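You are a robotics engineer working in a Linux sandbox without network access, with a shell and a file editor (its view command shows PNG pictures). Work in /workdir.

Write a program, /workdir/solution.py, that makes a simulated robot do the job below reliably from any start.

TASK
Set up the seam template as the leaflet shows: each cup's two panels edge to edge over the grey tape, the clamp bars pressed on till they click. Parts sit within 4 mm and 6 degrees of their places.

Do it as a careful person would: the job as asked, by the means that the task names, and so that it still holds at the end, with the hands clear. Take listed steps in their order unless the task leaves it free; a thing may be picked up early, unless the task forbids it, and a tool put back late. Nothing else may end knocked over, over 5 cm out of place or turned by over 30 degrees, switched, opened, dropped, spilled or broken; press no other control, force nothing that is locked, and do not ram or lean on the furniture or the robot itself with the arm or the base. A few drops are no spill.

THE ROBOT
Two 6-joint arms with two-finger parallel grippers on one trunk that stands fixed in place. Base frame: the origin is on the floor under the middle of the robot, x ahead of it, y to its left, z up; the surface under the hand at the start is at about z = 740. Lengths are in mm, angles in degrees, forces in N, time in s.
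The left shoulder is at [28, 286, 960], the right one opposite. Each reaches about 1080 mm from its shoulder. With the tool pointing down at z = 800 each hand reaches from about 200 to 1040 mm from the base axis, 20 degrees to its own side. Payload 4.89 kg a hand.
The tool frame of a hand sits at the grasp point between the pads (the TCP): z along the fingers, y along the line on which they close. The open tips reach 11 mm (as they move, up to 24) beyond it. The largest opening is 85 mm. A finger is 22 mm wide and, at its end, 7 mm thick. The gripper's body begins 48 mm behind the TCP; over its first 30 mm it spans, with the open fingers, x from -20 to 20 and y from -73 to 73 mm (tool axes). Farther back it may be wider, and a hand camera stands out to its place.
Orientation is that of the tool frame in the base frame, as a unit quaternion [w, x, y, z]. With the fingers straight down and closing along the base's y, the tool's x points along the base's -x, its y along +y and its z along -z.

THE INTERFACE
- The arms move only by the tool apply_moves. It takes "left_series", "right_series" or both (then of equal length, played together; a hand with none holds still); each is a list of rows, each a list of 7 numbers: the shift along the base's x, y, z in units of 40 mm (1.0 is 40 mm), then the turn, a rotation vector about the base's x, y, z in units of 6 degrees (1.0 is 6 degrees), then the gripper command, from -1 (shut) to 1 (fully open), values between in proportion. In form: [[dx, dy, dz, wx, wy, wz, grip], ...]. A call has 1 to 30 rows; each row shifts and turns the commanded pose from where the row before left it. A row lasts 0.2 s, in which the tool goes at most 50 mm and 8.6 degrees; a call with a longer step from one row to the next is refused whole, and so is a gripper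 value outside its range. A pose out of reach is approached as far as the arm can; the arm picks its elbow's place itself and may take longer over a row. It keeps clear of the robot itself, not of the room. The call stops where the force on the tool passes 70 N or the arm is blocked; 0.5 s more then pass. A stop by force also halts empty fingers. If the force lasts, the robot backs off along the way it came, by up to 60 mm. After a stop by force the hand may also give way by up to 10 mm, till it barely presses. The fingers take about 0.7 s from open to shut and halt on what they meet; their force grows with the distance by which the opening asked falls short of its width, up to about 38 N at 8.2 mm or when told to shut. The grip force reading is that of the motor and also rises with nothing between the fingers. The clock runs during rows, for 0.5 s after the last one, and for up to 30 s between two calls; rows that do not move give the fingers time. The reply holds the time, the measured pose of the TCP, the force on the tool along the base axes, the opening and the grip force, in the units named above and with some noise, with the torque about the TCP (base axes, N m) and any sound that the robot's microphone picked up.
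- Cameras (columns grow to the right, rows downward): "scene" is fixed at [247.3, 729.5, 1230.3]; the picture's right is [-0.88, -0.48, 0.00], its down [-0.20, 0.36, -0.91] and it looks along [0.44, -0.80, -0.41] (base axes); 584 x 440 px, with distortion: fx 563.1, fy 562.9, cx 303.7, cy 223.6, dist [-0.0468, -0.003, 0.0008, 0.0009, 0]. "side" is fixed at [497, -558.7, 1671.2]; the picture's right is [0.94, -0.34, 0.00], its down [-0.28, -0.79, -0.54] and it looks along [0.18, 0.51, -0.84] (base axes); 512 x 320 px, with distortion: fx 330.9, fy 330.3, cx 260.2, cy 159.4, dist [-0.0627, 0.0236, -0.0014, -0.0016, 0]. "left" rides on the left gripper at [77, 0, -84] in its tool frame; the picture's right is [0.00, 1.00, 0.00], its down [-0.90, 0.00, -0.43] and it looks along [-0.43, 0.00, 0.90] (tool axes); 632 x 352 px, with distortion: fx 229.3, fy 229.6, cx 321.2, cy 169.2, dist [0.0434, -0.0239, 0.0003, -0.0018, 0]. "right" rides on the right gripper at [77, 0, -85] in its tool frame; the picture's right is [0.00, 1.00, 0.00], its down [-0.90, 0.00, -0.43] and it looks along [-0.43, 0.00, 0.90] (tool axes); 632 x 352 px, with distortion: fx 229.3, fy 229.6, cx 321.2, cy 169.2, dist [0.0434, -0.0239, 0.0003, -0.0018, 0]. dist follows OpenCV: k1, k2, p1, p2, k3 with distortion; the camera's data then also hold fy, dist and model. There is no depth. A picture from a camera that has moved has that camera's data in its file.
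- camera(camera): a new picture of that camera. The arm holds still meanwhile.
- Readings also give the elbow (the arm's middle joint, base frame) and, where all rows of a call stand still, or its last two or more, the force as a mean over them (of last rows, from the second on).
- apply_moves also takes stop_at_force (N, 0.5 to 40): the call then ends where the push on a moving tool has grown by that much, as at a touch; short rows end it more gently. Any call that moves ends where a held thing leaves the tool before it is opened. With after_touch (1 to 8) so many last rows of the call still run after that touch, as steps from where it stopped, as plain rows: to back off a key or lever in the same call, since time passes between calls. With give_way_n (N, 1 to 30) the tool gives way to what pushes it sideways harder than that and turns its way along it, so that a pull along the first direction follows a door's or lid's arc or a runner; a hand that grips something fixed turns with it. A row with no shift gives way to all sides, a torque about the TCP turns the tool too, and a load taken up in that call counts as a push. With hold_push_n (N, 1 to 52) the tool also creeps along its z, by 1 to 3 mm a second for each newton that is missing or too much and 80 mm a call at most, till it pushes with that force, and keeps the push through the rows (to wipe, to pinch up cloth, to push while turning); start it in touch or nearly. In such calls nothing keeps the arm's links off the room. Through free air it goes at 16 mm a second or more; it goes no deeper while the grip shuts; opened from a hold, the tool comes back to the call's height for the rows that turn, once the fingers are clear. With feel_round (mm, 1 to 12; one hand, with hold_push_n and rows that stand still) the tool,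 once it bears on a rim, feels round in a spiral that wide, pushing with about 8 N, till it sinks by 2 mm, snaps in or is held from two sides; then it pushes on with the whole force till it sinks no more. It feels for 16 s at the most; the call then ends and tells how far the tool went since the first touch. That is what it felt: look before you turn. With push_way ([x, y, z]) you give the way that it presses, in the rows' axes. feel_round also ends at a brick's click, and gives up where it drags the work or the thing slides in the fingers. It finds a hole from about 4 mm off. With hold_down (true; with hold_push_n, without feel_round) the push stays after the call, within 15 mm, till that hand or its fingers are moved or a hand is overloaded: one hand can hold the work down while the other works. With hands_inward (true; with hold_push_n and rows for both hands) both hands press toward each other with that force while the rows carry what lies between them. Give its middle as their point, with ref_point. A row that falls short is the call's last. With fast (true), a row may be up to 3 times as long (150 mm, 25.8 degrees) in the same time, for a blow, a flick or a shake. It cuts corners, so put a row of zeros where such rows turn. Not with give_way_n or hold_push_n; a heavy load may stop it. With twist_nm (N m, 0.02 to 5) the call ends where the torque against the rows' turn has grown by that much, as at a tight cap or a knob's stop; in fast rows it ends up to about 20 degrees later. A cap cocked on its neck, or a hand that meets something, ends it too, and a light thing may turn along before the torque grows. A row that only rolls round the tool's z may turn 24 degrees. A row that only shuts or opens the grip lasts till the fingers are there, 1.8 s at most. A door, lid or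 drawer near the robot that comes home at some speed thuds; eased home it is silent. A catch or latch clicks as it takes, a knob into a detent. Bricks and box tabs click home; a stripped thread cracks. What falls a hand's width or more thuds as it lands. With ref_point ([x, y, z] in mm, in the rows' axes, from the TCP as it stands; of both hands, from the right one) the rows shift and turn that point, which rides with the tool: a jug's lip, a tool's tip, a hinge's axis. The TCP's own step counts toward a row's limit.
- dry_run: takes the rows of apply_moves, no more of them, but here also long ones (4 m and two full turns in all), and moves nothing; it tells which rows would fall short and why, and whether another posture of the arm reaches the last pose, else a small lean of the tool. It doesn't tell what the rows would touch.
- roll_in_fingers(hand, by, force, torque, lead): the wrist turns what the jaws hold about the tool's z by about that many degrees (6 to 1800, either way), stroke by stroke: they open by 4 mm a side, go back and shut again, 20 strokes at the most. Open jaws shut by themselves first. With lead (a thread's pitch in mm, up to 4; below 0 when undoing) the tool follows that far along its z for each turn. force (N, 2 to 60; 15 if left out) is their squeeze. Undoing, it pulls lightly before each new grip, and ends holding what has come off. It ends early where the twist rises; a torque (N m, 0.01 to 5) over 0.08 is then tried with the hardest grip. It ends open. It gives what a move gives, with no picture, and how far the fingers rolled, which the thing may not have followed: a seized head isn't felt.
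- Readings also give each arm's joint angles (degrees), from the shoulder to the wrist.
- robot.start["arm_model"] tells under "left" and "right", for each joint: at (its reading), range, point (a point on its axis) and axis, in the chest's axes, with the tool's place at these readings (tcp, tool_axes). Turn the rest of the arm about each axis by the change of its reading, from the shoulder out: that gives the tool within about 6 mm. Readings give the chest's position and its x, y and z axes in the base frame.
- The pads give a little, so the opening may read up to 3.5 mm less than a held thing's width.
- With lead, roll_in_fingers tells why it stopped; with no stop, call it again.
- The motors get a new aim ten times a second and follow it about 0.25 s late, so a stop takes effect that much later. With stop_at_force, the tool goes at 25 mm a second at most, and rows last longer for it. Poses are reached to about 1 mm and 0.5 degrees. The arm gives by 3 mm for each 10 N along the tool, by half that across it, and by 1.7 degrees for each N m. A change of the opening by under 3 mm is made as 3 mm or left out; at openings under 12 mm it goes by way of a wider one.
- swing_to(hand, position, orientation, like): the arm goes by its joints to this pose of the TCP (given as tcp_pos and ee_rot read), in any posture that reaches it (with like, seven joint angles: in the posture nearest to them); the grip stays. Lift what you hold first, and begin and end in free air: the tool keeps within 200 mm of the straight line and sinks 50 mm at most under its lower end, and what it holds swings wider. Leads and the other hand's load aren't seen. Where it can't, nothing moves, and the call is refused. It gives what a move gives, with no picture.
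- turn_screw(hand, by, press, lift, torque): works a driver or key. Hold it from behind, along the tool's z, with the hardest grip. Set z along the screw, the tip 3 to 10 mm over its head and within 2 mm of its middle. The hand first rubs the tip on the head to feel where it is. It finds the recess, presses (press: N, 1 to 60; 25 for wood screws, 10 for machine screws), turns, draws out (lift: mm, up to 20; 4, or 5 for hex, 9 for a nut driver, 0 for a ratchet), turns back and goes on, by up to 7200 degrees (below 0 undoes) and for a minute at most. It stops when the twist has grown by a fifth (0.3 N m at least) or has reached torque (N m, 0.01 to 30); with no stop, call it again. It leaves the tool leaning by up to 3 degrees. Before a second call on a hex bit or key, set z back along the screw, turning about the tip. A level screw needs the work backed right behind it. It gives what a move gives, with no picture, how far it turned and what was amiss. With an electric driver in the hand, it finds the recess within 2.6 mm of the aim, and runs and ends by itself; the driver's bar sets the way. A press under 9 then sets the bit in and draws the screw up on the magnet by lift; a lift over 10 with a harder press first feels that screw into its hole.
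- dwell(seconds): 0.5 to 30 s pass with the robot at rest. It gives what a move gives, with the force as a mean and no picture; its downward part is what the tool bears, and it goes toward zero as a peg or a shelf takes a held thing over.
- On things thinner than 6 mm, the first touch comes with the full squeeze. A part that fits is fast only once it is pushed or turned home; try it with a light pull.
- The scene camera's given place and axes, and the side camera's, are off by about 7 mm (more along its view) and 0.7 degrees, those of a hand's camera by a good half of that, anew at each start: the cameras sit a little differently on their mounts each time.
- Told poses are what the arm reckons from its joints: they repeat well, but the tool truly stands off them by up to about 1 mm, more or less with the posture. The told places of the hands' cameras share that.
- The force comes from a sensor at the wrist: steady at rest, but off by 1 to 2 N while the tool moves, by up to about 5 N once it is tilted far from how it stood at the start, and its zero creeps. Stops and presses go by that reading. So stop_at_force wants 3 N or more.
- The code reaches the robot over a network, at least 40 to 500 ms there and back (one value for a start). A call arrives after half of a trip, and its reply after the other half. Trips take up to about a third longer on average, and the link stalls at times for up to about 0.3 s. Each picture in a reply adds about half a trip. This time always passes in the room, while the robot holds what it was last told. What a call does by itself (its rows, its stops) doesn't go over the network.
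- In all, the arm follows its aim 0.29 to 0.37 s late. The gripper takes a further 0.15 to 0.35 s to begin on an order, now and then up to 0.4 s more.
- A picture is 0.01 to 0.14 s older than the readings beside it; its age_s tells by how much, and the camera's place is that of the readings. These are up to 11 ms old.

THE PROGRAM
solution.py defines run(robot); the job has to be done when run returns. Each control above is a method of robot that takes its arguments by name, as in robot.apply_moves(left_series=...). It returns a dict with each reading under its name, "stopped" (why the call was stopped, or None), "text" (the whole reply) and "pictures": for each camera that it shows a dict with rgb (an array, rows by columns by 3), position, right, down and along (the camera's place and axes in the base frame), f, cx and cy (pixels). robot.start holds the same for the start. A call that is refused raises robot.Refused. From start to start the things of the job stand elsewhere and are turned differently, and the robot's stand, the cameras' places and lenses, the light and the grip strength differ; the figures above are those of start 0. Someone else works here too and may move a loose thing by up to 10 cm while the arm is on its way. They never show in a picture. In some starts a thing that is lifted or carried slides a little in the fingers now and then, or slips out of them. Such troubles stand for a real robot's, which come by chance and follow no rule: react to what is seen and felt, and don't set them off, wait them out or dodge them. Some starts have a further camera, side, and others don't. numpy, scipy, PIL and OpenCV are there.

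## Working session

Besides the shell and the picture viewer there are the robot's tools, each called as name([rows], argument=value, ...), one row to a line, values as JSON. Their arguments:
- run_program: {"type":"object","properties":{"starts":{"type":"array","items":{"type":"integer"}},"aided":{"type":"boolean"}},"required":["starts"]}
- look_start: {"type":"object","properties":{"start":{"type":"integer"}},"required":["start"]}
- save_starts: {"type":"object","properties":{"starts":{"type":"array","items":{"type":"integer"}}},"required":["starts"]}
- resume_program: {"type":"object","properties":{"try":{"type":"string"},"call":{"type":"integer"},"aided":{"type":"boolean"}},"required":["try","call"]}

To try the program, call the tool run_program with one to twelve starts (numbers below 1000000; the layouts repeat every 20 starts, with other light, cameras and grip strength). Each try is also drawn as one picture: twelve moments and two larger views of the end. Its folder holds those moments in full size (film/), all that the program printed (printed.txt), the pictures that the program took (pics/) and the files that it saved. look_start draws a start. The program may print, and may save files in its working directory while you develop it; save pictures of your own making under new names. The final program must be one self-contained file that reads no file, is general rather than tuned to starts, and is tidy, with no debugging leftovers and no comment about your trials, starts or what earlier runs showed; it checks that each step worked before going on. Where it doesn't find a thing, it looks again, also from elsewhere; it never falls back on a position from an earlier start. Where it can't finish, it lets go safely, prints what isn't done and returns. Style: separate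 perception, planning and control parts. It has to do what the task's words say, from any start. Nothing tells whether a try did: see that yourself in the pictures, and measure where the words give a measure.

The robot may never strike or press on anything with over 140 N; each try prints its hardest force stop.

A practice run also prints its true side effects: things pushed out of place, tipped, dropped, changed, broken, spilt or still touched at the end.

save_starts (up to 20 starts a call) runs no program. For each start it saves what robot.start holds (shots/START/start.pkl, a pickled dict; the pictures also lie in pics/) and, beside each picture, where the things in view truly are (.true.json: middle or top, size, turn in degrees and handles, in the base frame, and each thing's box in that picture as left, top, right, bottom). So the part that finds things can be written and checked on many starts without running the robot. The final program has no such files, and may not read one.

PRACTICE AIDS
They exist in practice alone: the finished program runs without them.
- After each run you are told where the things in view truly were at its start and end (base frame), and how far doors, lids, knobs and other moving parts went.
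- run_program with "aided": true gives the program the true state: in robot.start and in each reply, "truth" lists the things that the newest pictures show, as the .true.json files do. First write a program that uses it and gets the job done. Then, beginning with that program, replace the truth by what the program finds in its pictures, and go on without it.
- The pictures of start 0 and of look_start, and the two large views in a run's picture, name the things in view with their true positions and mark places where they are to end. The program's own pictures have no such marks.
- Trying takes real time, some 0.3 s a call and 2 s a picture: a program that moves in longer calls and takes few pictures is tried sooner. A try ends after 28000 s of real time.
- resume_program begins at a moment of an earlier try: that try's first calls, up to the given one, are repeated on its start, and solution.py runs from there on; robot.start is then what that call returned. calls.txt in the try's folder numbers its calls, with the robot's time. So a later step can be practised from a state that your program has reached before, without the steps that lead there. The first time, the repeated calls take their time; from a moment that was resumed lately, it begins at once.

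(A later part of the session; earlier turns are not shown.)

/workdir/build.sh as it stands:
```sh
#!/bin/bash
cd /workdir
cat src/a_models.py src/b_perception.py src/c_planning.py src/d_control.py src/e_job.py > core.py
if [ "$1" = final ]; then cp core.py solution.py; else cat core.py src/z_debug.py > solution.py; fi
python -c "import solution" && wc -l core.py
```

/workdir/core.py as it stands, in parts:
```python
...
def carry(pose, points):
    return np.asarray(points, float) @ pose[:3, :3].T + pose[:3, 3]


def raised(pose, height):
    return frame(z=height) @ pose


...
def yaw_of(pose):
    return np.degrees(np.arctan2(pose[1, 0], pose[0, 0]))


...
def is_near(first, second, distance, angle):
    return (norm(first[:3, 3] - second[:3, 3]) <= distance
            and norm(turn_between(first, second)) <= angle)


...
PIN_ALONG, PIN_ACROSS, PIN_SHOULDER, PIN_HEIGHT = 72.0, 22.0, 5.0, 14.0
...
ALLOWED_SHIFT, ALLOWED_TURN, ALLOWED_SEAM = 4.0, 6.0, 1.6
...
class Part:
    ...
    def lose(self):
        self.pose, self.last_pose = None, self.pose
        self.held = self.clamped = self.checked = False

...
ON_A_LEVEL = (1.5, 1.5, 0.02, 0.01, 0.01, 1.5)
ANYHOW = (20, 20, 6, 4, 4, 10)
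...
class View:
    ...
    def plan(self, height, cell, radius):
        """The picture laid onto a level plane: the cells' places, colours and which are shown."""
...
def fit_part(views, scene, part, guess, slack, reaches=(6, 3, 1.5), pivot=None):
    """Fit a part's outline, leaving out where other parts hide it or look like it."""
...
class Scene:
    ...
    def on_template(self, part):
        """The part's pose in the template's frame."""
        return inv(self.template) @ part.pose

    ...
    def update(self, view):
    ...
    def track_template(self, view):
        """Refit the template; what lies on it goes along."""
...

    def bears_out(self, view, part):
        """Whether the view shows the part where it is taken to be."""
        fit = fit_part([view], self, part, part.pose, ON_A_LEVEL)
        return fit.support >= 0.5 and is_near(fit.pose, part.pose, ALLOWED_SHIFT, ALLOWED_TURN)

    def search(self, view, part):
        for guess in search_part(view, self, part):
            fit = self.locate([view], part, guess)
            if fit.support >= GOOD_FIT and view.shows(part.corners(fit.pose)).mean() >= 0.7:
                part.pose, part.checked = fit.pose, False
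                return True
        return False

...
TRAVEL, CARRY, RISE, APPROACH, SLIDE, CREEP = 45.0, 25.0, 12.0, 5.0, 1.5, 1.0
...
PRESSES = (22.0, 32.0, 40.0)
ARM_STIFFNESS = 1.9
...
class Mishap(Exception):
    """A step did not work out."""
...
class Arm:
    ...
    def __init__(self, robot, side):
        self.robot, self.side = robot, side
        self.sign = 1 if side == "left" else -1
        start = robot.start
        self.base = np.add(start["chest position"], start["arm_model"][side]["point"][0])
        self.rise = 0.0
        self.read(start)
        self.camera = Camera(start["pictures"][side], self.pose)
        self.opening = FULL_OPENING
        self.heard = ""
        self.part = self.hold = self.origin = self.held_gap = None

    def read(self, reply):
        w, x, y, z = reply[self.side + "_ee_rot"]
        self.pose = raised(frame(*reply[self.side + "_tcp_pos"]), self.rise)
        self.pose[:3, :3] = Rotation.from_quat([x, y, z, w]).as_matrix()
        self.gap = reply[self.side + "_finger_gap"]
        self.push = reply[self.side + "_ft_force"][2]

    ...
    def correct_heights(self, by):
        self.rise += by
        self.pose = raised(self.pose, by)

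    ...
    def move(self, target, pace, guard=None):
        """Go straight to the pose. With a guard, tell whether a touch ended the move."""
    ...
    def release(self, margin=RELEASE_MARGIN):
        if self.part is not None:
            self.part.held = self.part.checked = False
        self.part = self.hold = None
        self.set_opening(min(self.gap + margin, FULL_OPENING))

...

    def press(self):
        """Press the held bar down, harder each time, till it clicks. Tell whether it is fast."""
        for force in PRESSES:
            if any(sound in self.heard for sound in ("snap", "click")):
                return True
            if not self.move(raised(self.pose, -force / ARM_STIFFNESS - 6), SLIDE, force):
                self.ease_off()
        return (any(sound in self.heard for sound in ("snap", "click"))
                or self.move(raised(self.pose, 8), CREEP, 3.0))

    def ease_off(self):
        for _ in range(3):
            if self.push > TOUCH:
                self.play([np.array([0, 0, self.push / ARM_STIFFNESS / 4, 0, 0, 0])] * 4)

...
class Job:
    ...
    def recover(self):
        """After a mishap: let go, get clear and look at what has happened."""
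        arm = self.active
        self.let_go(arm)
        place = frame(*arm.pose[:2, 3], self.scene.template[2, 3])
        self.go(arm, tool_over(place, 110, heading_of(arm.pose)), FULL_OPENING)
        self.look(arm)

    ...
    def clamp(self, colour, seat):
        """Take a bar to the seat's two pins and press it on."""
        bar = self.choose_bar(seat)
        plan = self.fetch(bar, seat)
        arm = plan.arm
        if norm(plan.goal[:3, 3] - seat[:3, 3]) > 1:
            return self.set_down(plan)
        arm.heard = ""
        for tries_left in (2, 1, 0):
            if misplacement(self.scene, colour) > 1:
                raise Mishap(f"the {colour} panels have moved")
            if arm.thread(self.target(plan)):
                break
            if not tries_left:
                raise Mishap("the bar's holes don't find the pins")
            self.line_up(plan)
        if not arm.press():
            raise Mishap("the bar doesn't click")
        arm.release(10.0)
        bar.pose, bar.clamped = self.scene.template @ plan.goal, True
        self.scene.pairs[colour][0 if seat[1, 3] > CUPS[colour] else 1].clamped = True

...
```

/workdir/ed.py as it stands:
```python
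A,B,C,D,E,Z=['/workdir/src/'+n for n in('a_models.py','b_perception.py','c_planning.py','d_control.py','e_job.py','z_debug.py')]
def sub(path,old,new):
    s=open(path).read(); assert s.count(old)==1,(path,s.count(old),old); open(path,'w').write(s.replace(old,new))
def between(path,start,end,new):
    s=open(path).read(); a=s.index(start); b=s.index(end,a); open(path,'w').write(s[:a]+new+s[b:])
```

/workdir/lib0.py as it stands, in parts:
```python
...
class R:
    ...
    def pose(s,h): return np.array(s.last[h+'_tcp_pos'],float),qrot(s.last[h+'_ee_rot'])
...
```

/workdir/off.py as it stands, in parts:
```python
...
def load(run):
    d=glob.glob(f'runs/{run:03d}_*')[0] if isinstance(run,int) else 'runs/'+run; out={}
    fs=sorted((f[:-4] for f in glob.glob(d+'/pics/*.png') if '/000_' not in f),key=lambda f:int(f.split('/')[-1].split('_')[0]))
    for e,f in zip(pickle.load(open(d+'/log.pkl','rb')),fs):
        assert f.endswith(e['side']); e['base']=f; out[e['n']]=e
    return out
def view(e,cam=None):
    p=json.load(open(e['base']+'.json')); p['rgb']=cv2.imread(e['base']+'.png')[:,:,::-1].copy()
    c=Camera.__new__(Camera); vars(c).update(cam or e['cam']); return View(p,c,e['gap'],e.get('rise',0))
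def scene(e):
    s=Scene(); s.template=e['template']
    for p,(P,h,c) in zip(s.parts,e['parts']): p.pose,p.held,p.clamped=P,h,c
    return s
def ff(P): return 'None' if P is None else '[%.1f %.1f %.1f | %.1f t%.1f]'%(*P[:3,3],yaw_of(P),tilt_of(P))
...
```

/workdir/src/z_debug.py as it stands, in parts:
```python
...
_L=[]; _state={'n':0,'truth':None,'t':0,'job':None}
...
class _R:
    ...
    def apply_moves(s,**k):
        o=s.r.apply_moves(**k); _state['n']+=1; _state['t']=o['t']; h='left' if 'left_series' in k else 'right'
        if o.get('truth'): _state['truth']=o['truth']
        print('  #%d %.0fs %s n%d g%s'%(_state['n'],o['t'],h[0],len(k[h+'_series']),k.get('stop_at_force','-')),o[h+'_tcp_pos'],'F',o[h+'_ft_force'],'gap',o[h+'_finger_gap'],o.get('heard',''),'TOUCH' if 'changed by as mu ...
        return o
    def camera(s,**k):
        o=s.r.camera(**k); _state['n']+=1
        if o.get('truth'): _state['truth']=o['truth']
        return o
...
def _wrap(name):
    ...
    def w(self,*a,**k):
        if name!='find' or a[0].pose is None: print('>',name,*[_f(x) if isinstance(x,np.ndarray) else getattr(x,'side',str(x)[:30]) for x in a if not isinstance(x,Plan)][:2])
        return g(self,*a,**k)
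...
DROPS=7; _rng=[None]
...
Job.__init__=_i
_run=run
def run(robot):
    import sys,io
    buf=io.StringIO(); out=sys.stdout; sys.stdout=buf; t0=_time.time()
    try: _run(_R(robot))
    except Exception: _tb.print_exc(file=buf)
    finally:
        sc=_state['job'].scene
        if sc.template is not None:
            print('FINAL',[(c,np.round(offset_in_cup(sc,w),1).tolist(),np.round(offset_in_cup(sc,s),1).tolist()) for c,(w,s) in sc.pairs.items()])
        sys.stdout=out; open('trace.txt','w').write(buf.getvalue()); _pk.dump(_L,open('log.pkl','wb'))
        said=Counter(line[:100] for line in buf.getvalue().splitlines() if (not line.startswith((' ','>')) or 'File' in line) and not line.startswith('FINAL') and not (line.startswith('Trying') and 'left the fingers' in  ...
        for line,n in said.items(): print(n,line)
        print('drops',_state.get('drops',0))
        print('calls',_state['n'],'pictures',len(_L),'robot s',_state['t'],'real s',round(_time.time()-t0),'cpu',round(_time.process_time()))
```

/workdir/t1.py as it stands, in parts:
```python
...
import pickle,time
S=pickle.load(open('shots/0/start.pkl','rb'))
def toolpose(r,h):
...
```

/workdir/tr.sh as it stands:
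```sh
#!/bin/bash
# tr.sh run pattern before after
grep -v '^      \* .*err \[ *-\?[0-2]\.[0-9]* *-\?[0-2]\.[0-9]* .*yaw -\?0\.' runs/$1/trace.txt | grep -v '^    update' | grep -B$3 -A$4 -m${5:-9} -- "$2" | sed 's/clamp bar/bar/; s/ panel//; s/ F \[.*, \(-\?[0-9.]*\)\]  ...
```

```bash
cd /workdir && python - <<'E'
from ed import *
sub(Z,"for x in a if not isinstance(x,Plan)][:2])","for x in a[:2] if not isinstance(x,Plan)])")
E
./build.sh; ./tr.sh 014_start41 "clamp beige \[0.0 -22" 0 24 9 | tail -75; grep -n -A14 "> review" runs/014_start41/trace.txt | cut -c1-150 | tail -16
```

```text
1771 core.py
> clamp beige [0.0 -22.0 5.0 | 0.0 t0.0]
> fetch bar [0.0 -22.0 5.0 | 0.0 t0.0]
> examine bar
  #380 825s l n10 g- [785.7, 27.2, 875.7] Fz -2.6 gap 21.9   
  #381 829s l n14 g- [519.6, 419.9, 959.6] Fz -1.2 gap 85.2   
  #382 833s r n16 g- [662.2, -98.6, 826.2] Fz -0.6 gap 28.5   
  #383 picture right
      * 5 pink slim [784.8 -123.4 756.0 | 0.3 t0.0] -> [784.2 -121.3 756.0 | 0.5 t0.0] err [-0.6  3.2  0.5] yaw 0.5 tilt 0
    locate bar 1 [661.2 -98.2 748.0 | 90.1 t0.0] on T [-123.3 -104.6 -8.0 | 89.8 t0.0] sup 0.97/62 err [-0.8  1.8  0.5] yaw 0.1 tilt 0
  #384 835s r n4 g- [662.5, -98.6, 816.5] Fz -0.7 gap 28.5   
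  #385 838s r n8 g6.0 [661.1, -97.9, 784.6] Fz -0.6 gap 28.5   
  #386 840s r n5 g3.5 [660.8, -98.0, 781.0] Fz -0.8 gap 28.5   
  #387 842s r n3 g- [660.7, -98.0, 781.2] Fz -0.5 gap 12.0   
  #388 845s r n9 g6.0 [660.7, -97.8, 819.8] Fz -1.3 gap 12.0   
  #389 849s r n16 g- [783.9, -14.8, 819.2] Fz -1.1 gap 12.0   
  #390 picture right
    held bar ('change [-1.  -0.1 -3.2] [0.  0.3 0.2]', 'err [-0.5  1.5  0.2] yaw 0.3 tilt 0')
    locate pink wide 1 [786.2 -123.0 756.0 | 0.6 t0.0] on T [1.0 -129.5 0.0 | 0.4 t0.0] sup 0.80/42 err [-1.1  1.5  0.5] yaw 0.6 tilt 0
  #391 851s r n4 g- [784.2, -14.8, 823.5] Fz -1.5 gap 12.0   
  #392 853s r n4 g- [783.2, -14.7, 823.2] Fz -1.5 gap 12.0   
> thread (0, 0) [783.4 -15.5 798.2 | 180.0 t179.6]
  #393 855s r n4 g6.0 [783.0, -16.1, 810.6] Fz 2.8 gap 12.0   
  #394 856s r n2 g- [783.9, -15.8, 807.1] Fz -0.8 gap 12.0   
  #395 857s r n2 g- [783.6, -15.6, 807.4] Fz -1.0 gap 12.0   
  #396 861s r n16 g6.0 [783.6, -15.5, 798.9] Fz 1.6 gap 12.0  TOUCH 
763:> review
764-> inspect pink
765-  #443 959s r n5 g- [772.4, -145.1, 809.5] F [0.3, -0.4, -1.5] gap 21.9   
766-  #444 960s r n4 g- [784.7, -123.4, 820.6] F [0.2, -0.2, -1.1] gap 85.2   
767-  #445 picture right
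768-    update 0.0s template [784.6 6.3 756.0 | 0.2 t0.0]
769-> inspect beige
770-  #446 963s r n6 g- [785.0, 6.3, 820.1] F [0.2, -0.4, -1.2] gap 85.2   
771-  #447 picture right
772-    update 0.1s template [784.8 6.2 756.0 | 0.2 t0.0]
773-> inspect black
774-  #448 967s r n10 g- [784.9, 6.2, 899.7] F [0.0, -0.3, -1.4] gap 85.2   
775-  #449 970s r n15 g- [519.4, -420.2, 959.7] F [0.5, 0.2, -1.0] gap 85.2   
776-  #450 974s l n13 g- [784.4, 135.7, 820.4] F [-0.1, 0.9, -1.8] gap 85.2   
777-  #451 picture left
```

```bash
cd /workdir && ./tr.sh 014_start41 "#396 " 0 12 1; python - <<'E'
from off import *
L=load('014_start41'); e=L[447]; v=view(e); s=scene(e); ims=[]
for b in s.bars:
    if abs(s.on_template(b)[1,3])<30:
        f=fit_part([v],s,b,b.pose,ON_A_LEVEL); g=fit_part([v],s,b,b.pose,ANYHOW)
        print(ff(s.on_template(b)),ff(inv(s.template)@f.pose),f.support,f.count,ff(inv(s.template)@g.pose),g.support)
im=cv2.imread(e['base']+'.png'); cv2.imwrite('tmp/a.png',cv2.resize(im[:,160:480],None,fx=3,fy=3,interpolation=cv2.INTER_CUBIC))
print([t for t in e['truth'] if t['name']=='clamp bar'][:3])
E
```

```text
  #396 861s r n16 g6.0 [783.6, -15.5, 798.9] Fz 1.6 gap 12.0  TOUCH 
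  #397 864s r n13 g22.0 [783.4, -15.5, 797.6] Fz -2.5 gap 12.0 snap TOUCH 
  #398 866s r n3 g- [783.6, -15.4, 797.9] Fz -0.6 gap 21.9 pop  
> clamp pink [0.0 -108.0 5.0 | 0.0 t0.0]
> fetch bar [0.0 -108.0 5.0 | 0.0 t0.0]
> examine bar
  #399 867s r n4 g- [783.5, -15.4, 809.1] Fz -1.3 gap 21.9   
  #400 870s r n10 g- [705.1, -33.8, 839.5] Fz -1.2 gap 27.9   
  #401 picture right
    locate bar 1 [703.8 -34.8 761.0 | 136.6 t0.0] on T [-80.3 -41.1 5.0 | 136.5 t0.0] sup 1.00/62 err [-0.2  0.2  4.5] yaw -0.4 tilt 5
  #402 873s r n4 g- [704.2, -34.7, 828.5] Fz -0.8 gap 27.9   
  #403 875s r n8 g6.0 [703.9, -34.5, 798.1] Fz -1.0 gap 27.9   
  #404 877s r n6 g3.5 [703.6, -34.8, 794.5] Fz -0.8 gap 27.9   
[0.0 22.0 5.0 | 180.0 t0.0] [0.0 22.4 5.0 | -179.7 t0.0] 0.9264705882352942 68 [-0.2 22.7 3.2 | 180.0 t3.2] 0.9846153846153847
[-0.0 -22.0 5.0 | 180.0 t0.0] [-0.0 -21.0 5.0 | 178.7 t0.0] 0.8507462686567164 67 [0.2 -20.3 9.1 | 178.5 t5.1] 1.0
[{'name': 'clamp bar', 'centre': [785.0, 27.0, 771.0], 'size': [16.0, 166.0, 19.0], 'yaw': 90.0, 'tilt': 0, 'foot_top_z': [761.0, 780.0]}, {'name': 'clamp bar', 'centre': [786.0, -14.0, 775.0], 'size': [16.0, 166.0, 19.0], 'yaw': 89.0, 'tilt': 7, 'foot_top_z': [760.0, 790.0]}, {'name': 'clamp bar', 'centre': [785.0, 113.0, 771.0], 'size': [16.0, 166.0, 19.0], 'yaw': 90.0, 'tilt': 0, 'foot_top_z': [761.0, 780.0]}]
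```

View /workdir/tmp/a.png

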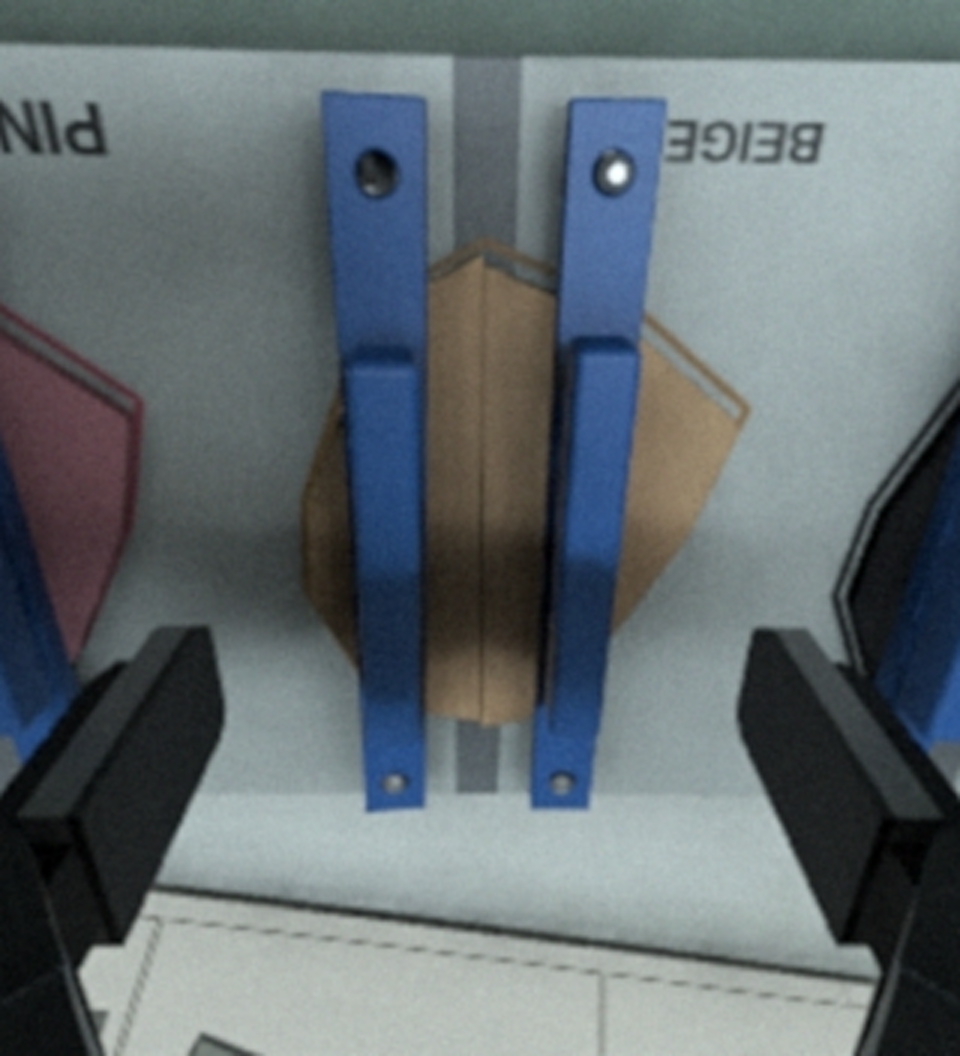

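```bash
cd /workdir && grep -ho "gap [0-9.]* [a-z][a-z', ]*" runs/01[0124]*/trace.txt | sed 's/gap [0-9.]* //' | awk '{print $1,$2}' | sort | uniq -c | sort -rn | head; grep -l " pop" runs/*/trace.txt; grep " pop" runs/*/trace.txt | cut -c1-150; grep "held" runs/014_start41/trace.txt | cut -c1-130 | tail -12; grep -B3 -A3 -n "^ *39[78]\b" runs/014_start41/calls.txt | cut -c1-260 | head -12
```

```text
    163 snap 
     10 snap stopped
      2 pop 
runs/014_start41/trace.txt
runs/014_start47/trace.txt
runs/014_start41/trace.txt:  #398 866s r n3 g- [783.6, -15.4, 797.9] F [0.3, -0.2, -0.6] gap 21.9 pop  
runs/014_start47/trace.txt:  #289 554s l n3 g- [736.6, 206.9, 794.9] F [0.5, -0.2, 0.4] gap 22.0 pop  
    held pink wide panel ('change [-1.1  0.7 -0.2] [ 0.6 -0.4  0.1]', 'err [-2.6  1.8  0.3] yaw 0.3 tilt 1')
    held pink slim panel ('change [ 0.1 -0.2  0. ] [ 0.4  0.2 -0. ]', 'err [ 0.1  1.1 -1.4] yaw 0.2 tilt 1')
    held pink slim panel ('change [ 0.  -0.1  0.3] [1.1 1.  0.1]', 'err [-0.1  1.1 -0.6] yaw 0.3 tilt 0')
    held clamp bar ('change [ 1.   0.3 -0.3] [0.1 0.6 0.1]', 'err [-0.4 -0.6  1.2] yaw -0.1 tilt 0')
    held clamp bar ('change [ 0.9 -0.1 -2.8] [ 0.1 -0.3  0.1]', 'err [0.3 0.  0.4] yaw -0.1 tilt 0')
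    held clamp bar ('change [-0.3 -0.   0.6] [-1.3 -0.1 -0. ]', 'err [ 0.3  0.3 -1.1] yaw -0.5 tilt 2')
    held clamp bar ('change [ 0.6 -0.  -0.1] [ 0.  -0.3  0.2]', 'err [-0.6  0.4  0.5] yaw 0.2 tilt 0')
    held clamp bar ('change [ 0.8 -0.1 -0. ] [ 0.1 -0.4  0.2]', 'err [-0.   0.7  0.1] yaw 0.5 tilt 0')
  #377 817s l n2 g- [785.8, 27.3, 796.7] F [-0.5, 1.1, 0.2] gap 12.0  stopped in row 2 (left hand): it sank and bears again, or is
    held clamp bar ('change [-1.  -0.1 -3.2] [0.  0.3 0.2]', 'err [-0.5  1.5  0.2] yaw 0.3 tilt 0')
    held clamp bar ('change [-0.4 -0.2  0.2] [ 0.1 -0.8  0.5]', 'err [-0.9  1.2  0.1] yaw 0.3 tilt 1')
    held clamp bar ('change [ 1.   0.1 -0. ] [ 0.1 -0.3  0.2]', 'err [-0.2  0.7  0.3] yaw 0.3 tilt 0')
394-394 856.0 s apply_moves
395-395 857.3 s apply_moves
396-396 860.8 s apply_moves
397:397 863.6 s apply_moves
398:398 865.5 s apply_moves
399-399 867.3 s apply_moves
400-400 870.2 s apply_moves
401-401 870.5 s camera
```

```bash
cd /workdir && grep -B14 -A5 " pop" runs/014_start47/trace.txt | grep -v "update" | cut -c1-150; grep -B10 -A1 " pop" runs/014_start41/trace.txt | grep "#" | cut -c1-120 | tail -7; python - <<'E'
from off import *
L=load('014_start47'); e=L[max(L)]
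for n in sorted(L):
    if n>280 and n<310: print(n,[(t['centre'],t['yaw'],t['tilt'],t['foot_top_z']) for t in L[n]['truth'] if t['name']=='clamp bar' and abs(t['centre'][1]-207)<5 and t['centre'][0]>700])
E
echo; for f in runs/011*/trace.txt runs/014*/trace.txt; do grep -A1 "snap" $f | grep "gap 2[12]" | sed 's/.*F //' | cut -c1-40; done | awk -F'[][, ]+' '{y=($3<0?-$3:$3); if(y>m)m=y} END{print NR,m}'
```

```text
  #278 531s l n4 g- [578.7, 245.0, 816.2] F [0.2, -0.2, 0.2] gap 27.5   
  #279 534s l n8 g6.0 [579.4, 245.1, 785.5] F [0.2, -0.2, 0.6] gap 27.5   
  #280 535s l n5 g3.5 [579.3, 245.1, 781.7] F [0.0, 0.2, 0.6] gap 27.5   
  #281 537s l n3 g- [579.3, 245.1, 781.7] F [0.0, 0.1, 0.7] gap 12.0   
  #282 540s l n8 g6.0 [579.2, 244.4, 815.5] F [0.1, 0.1, -0.5] gap 12.0   
  #283 544s l n17 g- [734.8, 208.3, 816.1] F [-0.5, 0.1, -0.2] gap 12.0   
  #284 picture left
    held clamp bar ('change [-1.1 -0.4  0.1] [-0.1 -0.6  0. ]', 'err [-1.1  0.1 -0.1] yaw 0.1 tilt 0')
  #285 546s l n4 g- [735.8, 206.9, 815.7] F [-0.3, 0.1, 0.2] gap 12.0   
> thread (0, 0) [736.0 206.9 794.8 | -180.0 t179.4]
  #286 547s l n4 g6.0 [736.2, 207.0, 805.6] F [0.0, -0.1, 0.3] gap 12.0   
  #287 550s l n16 g6.0 [736.6, 207.0, 796.2] F [0.7, -0.4, 1.3] gap 12.0  TOUCH 
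  #288 553s l n13 g22.0 [736.6, 206.9, 794.9] F [-1.1, -0.3, 1.9] gap 12.0 snap TOUCH 
  #289 554s l n3 g- [736.6, 206.9, 794.9] F [0.5, -0.2, 0.4] gap 22.0 pop  
> clamp black [0.0 108.0 5.0 | 0.0 t0.0]
> fetch clamp bar [0.0 108.0 5.0 | 0.0 t0.0]
> examine clamp bar
  #290 556s l n5 g- [736.2, 207.1, 810.7] F [0.1, 0.3, -0.1] gap 22.0   
  #291 560s l n16 g- [493.3, -3.7, 818.1] F [0.2, 0.0, 0.2] gap 28.0   
  #392 853s r n4 g- [783.2, -14.7, 823.2] F [0.4, -0.1, -1.5] gap 12.0   
  #393 855s r n4 g6.0 [783.0, -16.1, 810.6] F [0.6, -0.3, 2.8] gap 12.0   
  #394 856s r n2 g- [783.9, -15.8, 807.1] F [0.4, -0.1, -0.8] gap 12.0   
  #395 857s r n2 g- [783.6, -15.6, 807.4] F [0.2, -0.6, -1.0] gap 12.0   
  #396 861s r n16 g6.0 [783.6, -15.5, 798.9] F [-1.1, -0.6, 1.6] gap 12.0  TOUCH 
  #397 864s r n13 g22.0 [783.4, -15.5, 797.6] F [0.7, -0.5, -2.5] gap 12.0 snap TOUCH 
  #398 866s r n3 g- [783.6, -15.4, 797.9] F [0.3, -0.2, -0.6] gap 21.9 pop  
284 [([734.0, 208.0, 792.0], 90.0, 0, [782.0, 801.0])]
292 [([735.0, 207.0, 772.0], 90.0, 0, [762.0, 782.0])]
299 [([735.0, 207.0, 772.0], 90.0, 0, [762.0, 782.0])]
308 [([735.0, 207.0, 772.0], 90.0, 0, [762.0, 782.0])]

106 1.8
```

```bash
cd /workdir && cat > solution.py <<'E'
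def run(robot):
    def p(n,r): print(n,r['t'],r['left_tcp_pos'],r['left_ee_rot'],r['left_ft_force'],r['left_torque'],r['left_finger_gap'],r['left_gripper_force'],r.get('heard'))
    p('start',robot.start)
    g=lambda o:2*o/85-1
    p('dwell',robot.dwell(seconds=1.5))
    p('open',robot.apply_moves(left_series=[[0,0,0,0,0,0,g(22)]]*3))
    p('dwell',robot.dwell(seconds=1))
E
```

```text
(no output)
```

resume_program(try="014_start47", call=288)

```text
start 47: the program ran to its end; ended at 558 s after 3 calls; force stops 0; side effects: none; picture: runs/015_start47/film.png
truly, at the start (base frame, mm): wide cup panel middle [745.0, 325.0, 758.0], turned -90.0 degrees; slim cup panel middle [745.0, -315.0, 758.0], turned -90.0 degrees; wide cup panel middle [745.0, 425.0, 758.0], turned -90.0 degrees; slim cup panel middle [590.0, -265.0, 758.0], turned -90.0 degrees; wide cup panel middle [590.0, 375.0, 758.0], turned -90.0 degrees; slim cup panel middle [745.0, -215.0, 758.0], turned -90.0 degrees; clamp bar middle [613.0, -25.0, 757.0], turned 2.0 degrees; clamp bar middle [493.0, -1.0, 749.0], turned 176.0 degrees; clamp bar middle [580.0, 244.0, 757.0], turned -174.0 degrees; clamp bar middle [570.0, -50.0, 757.0], turned 0.0 degrees; clamp bar middle [521.0, 179.0, 757.0], turned 173.0 degrees; clamp bar middle [558.0, -183.0, 757.0], turned 90.0 degrees; seam template board middle [670.0, 55.0, 748.0], turned -90.0 degrees; seam template middle [735.0, 55.0, 759.0], turned -90.0 degrees; seam template leaflet middle [979.0, 93.0, 873.0], turned -92.0 degrees
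truly, at the end (base frame, mm): wide cup panel middle [734.0, 214.0, 758.0], turned -90.0 degrees; slim cup panel middle [736.0, 166.0, 758.0], turned -90.0 degrees; wide cup panel middle [735.0, 82.0, 758.0], turned -90.0 degrees; slim cup panel middle [735.0, 34.0, 758.0], turned -90.0 degrees; wide cup panel middle [736.0, -48.0, 758.0], turned -90.0 degrees; slim cup panel middle [735.0, -96.0, 758.0], turned -90.0 degrees; clamp bar middle [613.0, -25.0, 757.0], turned 2.0 degrees; clamp bar middle [493.0, -1.0, 749.0], turned 176.0 degrees; clamp bar middle [735.0, 207.0, 771.0], turned 90.0 degrees; clamp bar middle [570.0, -50.0, 757.0], turned 0.0 degrees; clamp bar middle [633.0, 200.0, 765.0], turned 144.0 degrees; clamp bar middle [558.0, -183.0, 757.0], turned 90.0 degrees; seam template middle [735.0, 55.0, 759.0], turned -90.0 degrees; seam template board middle [670.0, 55.0, 748.0], turned -90.0 degrees; seam template leaflet middle [979.0, 93.0, 873.0], turned -92.0 degrees
start 552.6 [736.3, 207.1, 795.1] [-0.007, 0.0, 1.0, 0.003] [-1.1, -0.3, 1.9] [0.05, -0.2, 0.03] 12.0 25.8 snap
dwell 554.7 [736.3, 207.1, 795.1] [-0.007, 0.0, 1.0, 0.002] [1.3, -0.3, -1.2] [0.0, -0.23, 0.01] 12.0 25.6 None
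open 556.4 [736.3, 207.1, 795.2] [-0.007, 0.0, 1.0, 0.002] [0.5, 0.0, 0.5] [0.0, 0.06, 0.01] 22.0 0.0 None
dwell 558.0 [736.3, 207.1, 795.1] [-0.007, 0.0, 1.0, 0.002] [0.4, -0.3, 0.6] [0.04, 0.05, 0.01] 22.0 0.0 None
```

```bash
cd /workdir && cat > solution.py <<'E'
def run(robot):
    def p(n,r): print(n,r['t'],r['left_tcp_pos'],r['left_ee_rot'],r['left_ft_force'],r['left_torque'],r['left_finger_gap'],r['left_gripper_force'],r.get('heard'))
    g=lambda o:2*o/85-1
    p('open',robot.apply_moves(left_series=[[0,0,0,0,0,0,g(22)]]*3))
    p('up',robot.apply_moves(left_series=[[0,0,0.1,0,0,0,g(22)]]*4))
    import numpy as np
    for k in range(7):
        p('down',robot.apply_moves(left_series=[[0,0,-0.1,0,0,0,g(22)]]*4+[[0,0,0,0,0,0,g(22)]])) if k==0 else None
        robot.apply_moves(left_series=[[0,0,0,0,0,0,-1]]*3)
        r=robot.apply_moves(left_series=[[0,0,-0.0375,0,0,0,-1]]*12,stop_at_force=22); p('press',r)
        p('open',robot.apply_moves(left_series=[[0,0,0,0,0,0,g(22)]]*3))
E
```

```text
(no output)
```

resume_program(try="014_start47", call=288)

```text
start 47: the program ran to its end; ended at 599 s after 24 calls; force stops 0; side effects: none; picture: runs/016_start47/film.png
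truly, at the start (base frame, mm): wide cup panel middle [745.0, 325.0, 758.0], turned -90.0 degrees; slim cup panel middle [745.0, -315.0, 758.0], turned -90.0 degrees; wide cup panel middle [745.0, 425.0, 758.0], turned -90.0 degrees; slim cup panel middle [590.0, -265.0, 758.0], turned -90.0 degrees; wide cup panel middle [590.0, 375.0, 758.0], turned -90.0 degrees; slim cup panel middle [745.0, -215.0, 758.0], turned -90.0 degrees; clamp bar middle [613.0, -25.0, 757.0], turned 2.0 degrees; clamp bar middle [493.0, -1.0, 749.0], turned 176.0 degrees; clamp bar middle [580.0, 244.0, 757.0], turned -174.0 degrees; clamp bar middle [570.0, -50.0, 757.0], turned 0.0 degrees; clamp bar middle [521.0, 179.0, 757.0], turned 173.0 degrees; clamp bar middle [558.0, -183.0, 757.0], turned 90.0 degrees; seam template board middle [670.0, 55.0, 748.0], turned -90.0 degrees; seam template middle [735.0, 55.0, 759.0], turned -90.0 degrees; seam template leaflet middle [979.0, 93.0, 873.0], turned -92.0 degrees
truly, at the end (base frame, mm): wide cup panel middle [734.0, 214.0, 758.0], turned -90.0 degrees; slim cup panel middle [735.0, 166.0, 758.0], turned -90.0 degrees; wide cup panel middle [735.0, 82.0, 758.0], turned -89.0 degrees; slim cup panel middle [734.0, 34.0, 758.0], turned -89.0 degrees; wide cup panel middle [736.0, -48.0, 758.0], turned -90.0 degrees; slim cup panel middle [735.0, -96.0, 758.0], turned -90.0 degrees; clamp bar middle [613.0, -25.0, 757.0], turned 2.0 degrees; clamp bar middle [493.0, -1.0, 749.0], turned 176.0 degrees; clamp bar middle [734.0, 207.0, 771.0], turned 90.0 degrees; clamp bar middle [570.0, -50.0, 757.0], turned 0.0 degrees; clamp bar middle [631.0, 200.0, 764.0], turned 145.0 degrees; clamp bar middle [558.0, -183.0, 757.0], turned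 90.0 degrees; seam template middle [735.0, 55.0, 759.0], turned -90.0 degrees; seam template board middle [670.0, 55.0, 748.0], turned -90.0 degrees; seam template leaflet middle [979.0, 93.0, 873.0], turned -92.0 degrees
open 554.4 [736.3, 207.1, 795.1] [-0.007, 0.0, 1.0, 0.003] [0.5, -0.2, 0.4] [0.02, 0.06, 0.02] 22.0 0.1 pop
up 555.9 [736.4, 206.8, 810.7] [-0.007, 0.0, 1.0, 0.003] [0.0, -0.1, -0.3] [0.02, -0.01, -0.03] 22.0 0.0 None
down 557.6 [736.5, 207.0, 795.3] [-0.007, 0.0, 1.0, 0.003] [0.3, -0.1, 0.5] [0.0, 0.02, 0.01] 22.0 0.0 None
press 561.7 [736.5, 207.0, 794.0] [-0.008, -0.001, 1.0, 0.003] [0.6, -0.4, 0.5] [0.02, -0.36, 0.01] 12.0 25.7 snap
open 563.4 [736.5, 207.0, 794.0] [-0.007, -0.001, 1.0, 0.003] [0.2, -0.3, 0.5] [0.04, 0.02, 0.0] 22.0 0.0 None
press 567.4 [736.5, 207.0, 794.0] [-0.007, -0.001, 1.0, 0.003] [1.0, -0.4, 0.9] [0.04, 0.26, 0.0] 12.0 25.9 None
open 569.1 [736.5, 207.0, 793.2] [-0.007, -0.001, 1.0, 0.003] [0.0, 0.2, 0.2] [-0.05, -0.03, 0.03] 22.0 0.0 pop
press 573.6 [736.5, 207.2, 791.7] [-0.007, -0.001, 1.0, 0.003] [-0.7, 0.2, 3.4] [0.0, 0.04, 0.03] 12.0 25.4 snap
open 575.4 [736.5, 207.1, 791.0] [-0.007, -0.001, 1.0, 0.003] [0.2, 0.2, 0.4] [-0.03, 0.01, 0.0] 22.0 0.1 None
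press 579.5 [736.5, 207.0, 791.7] [-0.007, -0.001, 1.0, 0.003] [-0.2, 0.2, 3.4] [-0.02, -0.02, 0.0] 12.0 25.9 None
open 581.6 [736.3, 207.0, 790.9] [-0.006, -0.001, 1.0, 0.003] [0.0, 0.1, 0.4] [-0.03, 0.0, 0.0] 22.0 0.1 None
press 585.7 [736.5, 206.8, 791.6] [-0.006, -0.001, 1.0, 0.003] [-0.5, 0.4, 3.7] [-0.08, -0.06, 0.02] 12.0 25.7 None
open 587.5 [736.7, 206.9, 790.5] [-0.005, -0.001, 1.0, 0.003] [0.0, 0.3, 0.4] [-0.04, -0.01, 0.01] 22.0 0.1 None
press 591.5 [736.6, 207.1, 791.4] [-0.005, -0.002, 1.0, 0.003] [-0.5, 0.2, 3.3] [-0.07, -0.02, 0.03] 12.0 25.9 None
open 593.3 [736.7, 206.9, 790.6] [-0.004, -0.002, 1.0, 0.003] [-0.1, 0.0, 0.7] [0.01, -0.04, 0.02] 22.0 0.0 None
press 597.4 [736.8, 206.9, 791.7] [-0.004, -0.002, 1.0, 0.003] [-0.5, -0.2, 3.4] [0.03, 0.0, 0.02] 12.0 25.4 None
open 599.1 [736.6, 207.0, 790.7] [-0.004, -0.002, 1.0, 0.003] [0.1, 0.1, 0.3] [-0.02, 0.0, -0.01] 22.0 0.0 None
```

```bash
cd /workdir && cat > solution.py <<'E'
import numpy as np
def run(robot):
    g=lambda o:2*o/85-1; rng=np.random.default_rng(1); S={'r':robot.start}
    def mv(rows,**k):
        S['r']=robot.apply_moves(left_series=[[float(x) for x in r] for r in rows],**k); return S['r']
    mv([[0,0,0,0,0,0,g(22)]]*3)
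    out={m:[] for m in('plain','preload','light','hold')}
    for k in range(22):
        for m in out:
            r=S['r']; p=np.array(r['left_tcp_pos']); pitch=np.degrees(2*r['left_ee_rot'][0])
            d=(np.array([736.5,207+rng.uniform(-.6,.6),796.5+rng.uniform(0,2)])-p)/40/3
            w=(pitch-rng.uniform(-.5,.5))/6/3
            mv([[*d,0,w,0,g(22)]]*3+[[0,0,0,0,0,0,g(22)]])
            sh=g(7) if m=='light' else -1
            mv([[0,0,0,0,0,0,sh]]*3)
            r=mv([[0,0,-0.0375,0,0,0,sh]]*12,stop_at_force=22); F=r['left_ft_force'][2]
            if m=='preload': r=mv([[0,0,-0.035,0,0,0,sh]]*3+[[0,0,0,0,0,0,sh]]+[[0,0,0,0,0,0,g(22)]]*3)
            elif m=='hold': r=mv([[0,0,0,0,0,0,sh]]*6+[[0,0,0,0,0,0,g(22)]]*3,hold_push_n=8)
            else: r=mv([[0,0,0,0,0,0,g(22)]]*3)
            out[m].append((int('pop' in str(r.get('heard'))),r['left_tcp_pos'][2],r['left_ft_force'][2]))
    for m,o in out.items(): print(m,''.join(str(x[0]) for x in o),np.round(np.median(o,0),1),np.round(np.max(o,0),1))
    print(S['r']['left_ee_rot'])
E
```

```text
(no output)
```

resume_program(try="014_start47", call=288)

```text
start 47: the program ran to its end; ended at 1277 s after 353 calls; force stops 0; side effects: none; picture: runs/017_start47/film.png
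truly, at the start (base frame, mm): wide cup panel middle [745.0, 325.0, 758.0], turned -90.0 degrees; slim cup panel middle [745.0, -315.0, 758.0], turned -90.0 degrees; wide cup panel middle [745.0, 425.0, 758.0], turned -90.0 degrees; slim cup panel middle [590.0, -265.0, 758.0], turned -90.0 degrees; wide cup panel middle [590.0, 375.0, 758.0], turned -90.0 degrees; slim cup panel middle [745.0, -215.0, 758.0], turned -90.0 degrees; clamp bar middle [613.0, -25.0, 757.0], turned 2.0 degrees; clamp bar middle [493.0, -1.0, 749.0], turned 176.0 degrees; clamp bar middle [580.0, 244.0, 757.0], turned -174.0 degrees; clamp bar middle [570.0, -50.0, 757.0], turned 0.0 degrees; clamp bar middle [521.0, 179.0, 757.0], turned 173.0 degrees; clamp bar middle [558.0, -183.0, 757.0], turned 90.0 degrees; seam template board middle [670.0, 55.0, 748.0], turned -90.0 degrees; seam template middle [735.0, 55.0, 759.0], turned -90.0 degrees; seam template leaflet middle [979.0, 93.0, 873.0], turned -92.0 degrees
truly, at the end (base frame, mm): wide cup panel middle [734.0, 215.0, 758.0], turned -90.0 degrees; slim cup panel middle [738.0, 166.0, 758.0], turned -90.0 degrees; wide cup panel middle [737.0, 82.0, 758.0], turned -90.0 degrees; slim cup panel middle [737.0, 34.0, 758.0], turned -90.0 degrees; wide cup panel middle [738.0, -48.0, 758.0], turned -90.0 degrees; slim cup panel middle [737.0, -96.0, 758.0], turned -90.0 degrees; clamp bar middle [614.0, -25.0, 757.0], turned 2.0 degrees; clamp bar middle [493.0, -1.0, 749.0], turned 176.0 degrees; clamp bar middle [738.0, 207.0, 771.0], turned 90.0 degrees; clamp bar middle [571.0, -50.0, 757.0], turned 0.0 degrees; clamp bar middle [634.0, 201.0, 764.0], turned 145.0 degrees; clamp bar middle [559.0, -183.0, 757.0], turned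 90.0 degrees; seam template middle [737.0, 55.0, 759.0], turned -90.0 degrees; seam template board middle [671.0, 55.0, 748.0], turned -90.0 degrees; seam template leaflet middle [979.0, 93.0, 873.0], turned -92.0 degrees
plain 0000000000000000000000 [  0.  796.8   0. ] [0.000e+00 7.981e+02 6.000e-01]
preload 0000000000000000000000 [0.000e+00 7.926e+02 1.000e-01] [0.000e+00 7.935e+02 4.000e-01]
light 0000000000000000000000 [0.000e+00 7.913e+02 3.000e-01] [0.000e+00 7.917e+02 6.000e-01]
hold 0000000000000000000000 [0.000e+00 7.887e+02 4.000e-01] [  0.  790.9  10.8]
[-0.009, 0.002, 1.0, 0.004]
```

```bash
cd /workdir && python - <<'E'
from ed import *
between(D,'    def press(self','    def ease_off','''    def has_clicked(self):
        """Whether a fastening was heard to take hold, and not to come undone since."""
        return max(map(self.heard.rfind, ("snap", "click"))) > self.heard.rfind("pop")

    def press(self):
        """Press the held bar down, harder each time, till it clicks. Tell whether it is fast."""
        for force in PRESSES:
            if self.has_clicked():
                return True
            if not self.move(raised(self.pose, -force / ARM_STIFFNESS - 6), SLIDE, force):
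                self.ease_off()
        return self.has_clicked() or self.move(raised(self.pose, 8), CREEP, 3.0)

''')
sub(E,'''        arm.release(10.0)
        bar.pose, bar.clamped = self.scene.template @ plan.goal, True
''','''        arm.heard = ""
        arm.release(10.0)
        bar.pose = self.scene.template @ plan.goal
        if "pop" in arm.heard:
            raise Mishap("the bar has sprung loose")
        bar.clamped = True
''')
E
./build.sh; cat > t21.py <<'E'
from off import *
import re
R=[]
for run in ['011_start%d'%i for i in range(2,14)]+['014_start41','014_start43','014_start51']:
    L=load(run); txt=open('runs/%s/trace.txt'%run).read().split('> review')[1]
    for cup,n in zip((-130,0,130),map(int,re.findall(r'#(\d+) picture',txt))):
        e=L[n]; v=view(e); s=scene(e); s.track_template(v)
        for b in s.bars:
            if abs(s.on_template(b)[1,3]-cup)<30:
                f=fit_part([v],s,b,b.pose,ON_A_LEVEL); g=fit_part([v],s,b,b.pose,ANYHOW); g=fit_part([v],s,b,g.pose,ANYHOW)
                d=inv(b.pose)@g.pose; ends=carry(d,[(-72,0,0),(72,0,0)])
                R.append((f.support,g.support,ends[:,2].max(),abs(ends[0,2]-ends[1,2]),abs(yaw_of(inv(b.pose)@f.pose))))
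                if run=='014_start41' and cup==0: print(np.round(R[-1],2))
R=np.array(R); print(len(R)); print(np.sort(R,0)[[0,1,5,45,-5,-3,-2,-1]])
E
python t21.py
```

```text
1778 core.py
[0.93 1.   0.2  3.34 0.3 ]
[0.82 1.   7.38 6.55 1.28]
90
[[ 0.82  0.88 -0.15  0.76  0.  ]
 [ 0.83  0.88 -0.1   0.92  0.01]
 [ 0.87  0.94  0.07  1.64  0.02]
 [ 0.97  1.    0.56  3.2   0.17]
 [ 1.    1.    1.39  6.03  0.45]
 [ 1.    1.    1.56  6.55  0.45]
 [ 1.    1.    1.65  7.13  0.46]
 [ 1.    1.    7.38  7.27  1.28]]
```

```bash
cd /workdir && python - <<'E'
from ed import *
between(B,'    def bears_out(self','    def search(self','''    def bears_out(self, view, bar):
        """Whether the view shows the bar where it is taken to be, with neither end standing up."""
        level, free = (fit_part([view], self, bar, bar.pose, slack)
                       for slack in (ON_A_LEVEL, ANYHOW))
        ends = carry(inv(bar.pose) @ free.pose, [(-PIN_ALONG, 0, 0), (PIN_ALONG, 0, 0)])
        return (level.support >= 0.5 and ends[:, 2].max() < ALLOWED_SHIFT
                and is_near(level.pose, bar.pose, ALLOWED_SHIFT, ALLOWED_TURN))

''')
sub(Z,"_run=run\n","""_run=run
RESUME=None
def _resume(R):
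    import base64; S=_pk.loads(base64.b64decode(RESUME)); r=R.r
    if S['pre']:
        a=S['pre']; o=r.apply_moves(**{a+'_series':[[0,0,0,0,0,0,2*22/85-1]]*3}); print('PRE',o.get('heard'))
    st=dict(r.dwell(seconds=0.5)); st.update(S['start']); st['pictures']={a:r.camera(camera=a)['pictures'][a] for a in('left','right')}; R.start=st
    _L.extend([dict(n=-1,side='left'),dict(n=-2,side='right')])
    def ready(self):
        for a in self.arms: vars(a.camera).update(S['cam'][a.side]); a.correct_heights(S['rise'][a.side]); a.opening=a.gap
        self.scene.template=S['template']; self.active=min(self.arms,key=lambda a:a.pose[2,3])
        for p,(P,h,c) in zip(self.scene.parts,S['parts']):
            p.pose,p.clamped=P,c
            if h: p.lose()
        self.recover()
    Job.get_ready=ready
""")
sub(Z,"    try: _run(_R(robot))\n","    R=_R(robot)\n    try:\n        if RESUME: _resume(R)\n        _run(R)\n")
E
sed -i 's/; g=fit_part(\[v\],s,b,g.pose,ANYHOW)//' t21.py; ./build.sh; python t21.py | tail -4
cat > resume.py <<'E'
# resume.py RUN CALL [DROPS] [pre-side]: builds solution.py that goes on from the state logged at/before that call
import sys,pickle,base64,os
run,call=sys.argv[1],int(sys.argv[2]); L=[e for e in pickle.load(open('runs/%s/log.pkl'%run,'rb')) if e['n']>0]
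e=[e for e in L if e['n']<=call][-1]; st=pickle.load(open('shots/0/start.pkl','rb'))
last={x['side']:x for x in L}
S=dict(start={k:st[k] for k in('arm_model','chest position')},cam={a:last[a]['cam'] for a in last},rise={a:last[a]['rise'] for a in last},template=e['template'],parts=e['parts'],pre=sys.argv[4] if len(sys.argv)>4 else None)
os.system('./build.sh'); s=open('solution.py').read().replace('RESUME=None','RESUME=%r'%base64.b64encode(pickle.dumps(S)))
s=s.replace('DROPS=7','DROPS=%s'%(sys.argv[3] if len(sys.argv)>3 else 0)); open('solution.py','w').write(s); print('state of picture',e['n'])
E
python resume.py 014_start47 288 0 left
```

```text
1781 core.py
 [ 1.    1.    1.4   6.34  0.45]
 [ 1.    1.    1.53  6.63  0.45]
 [ 1.    1.    1.65  7.12  0.46]
 [ 1.    1.    7.43  7.15  1.28]]
1781 core.py
state of picture 284
```

resume_program(try="014_start47", call=288, aided=true)

```text
start 47: the program ran to its end; ended at 1470 s after 417 calls; force stops 0; side effects: none; picture: runs/018_start47/film.png
truly, at the start (base frame, mm): wide cup panel middle [745.0, 325.0, 758.0], turned -90.0 degrees; slim cup panel middle [745.0, -315.0, 758.0], turned -90.0 degrees; wide cup panel middle [745.0, 425.0, 758.0], turned -90.0 degrees; slim cup panel middle [590.0, -265.0, 758.0], turned -90.0 degrees; wide cup panel middle [590.0, 375.0, 758.0], turned -90.0 degrees; slim cup panel middle [745.0, -215.0, 758.0], turned -90.0 degrees; clamp bar middle [613.0, -25.0, 757.0], turned 2.0 degrees; clamp bar middle [493.0, -1.0, 749.0], turned 176.0 degrees; clamp bar middle [580.0, 244.0, 757.0], turned -174.0 degrees; clamp bar middle [570.0, -50.0, 757.0], turned 0.0 degrees; clamp bar middle [521.0, 179.0, 757.0], turned 173.0 degrees; clamp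 bar middle [558.0, -183.0, 757.0], turned 90.0 degrees; seam template board middle [670.0, 55.0, 748.0], turned -90.0 degrees; seam template middle [735.0, 55.0, 759.0], turned -90.0 degrees; seam template leaflet middle [979.0, 93.0, 873.0], turned -92.0 degrees
truly, at the end (base frame, mm): wide cup panel middle [735.0, 211.0, 758.0], turned -90.0 degrees; slim cup panel middle [737.0, 164.0, 758.0], turned -90.0 degrees; wide cup panel middle [735.0, 82.0, 758.0], turned -90.0 degrees; slim cup panel middle [735.0, 34.0, 758.0], turned -90.0 degrees; wide cup panel middle [736.0, -48.0, 758.0], turned -90.0 degrees; slim cup panel middle [735.0, -95.0, 758.0], turned -90.0 degrees; clamp bar middle [735.0, -97.0, 771.0], turned 90.0 degrees; clamp bar middle [735.0, 77.0, 771.0], turned 90.0 degrees; clamp bar middle [735.0, 207.0, 771.0], turned 90.0 degrees; clamp bar middle [735.0, -53.0, 771.0], turned 90.0 degrees; clamp bar middle [735.0, 163.0, 771.0], turned 90.0 degrees; clamp bar middle [735.0, 33.0, 771.0], turned 90.0 degrees
1 PRE pop
1 Trying again: the black wide panel can't be got at.
3 Trying again: the black wide panel is nowhere to be seen.
1 The template is set up.
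drops 0
calls 413 pictures 131 robot s 1470.4 real s 1037 cpu 237
```

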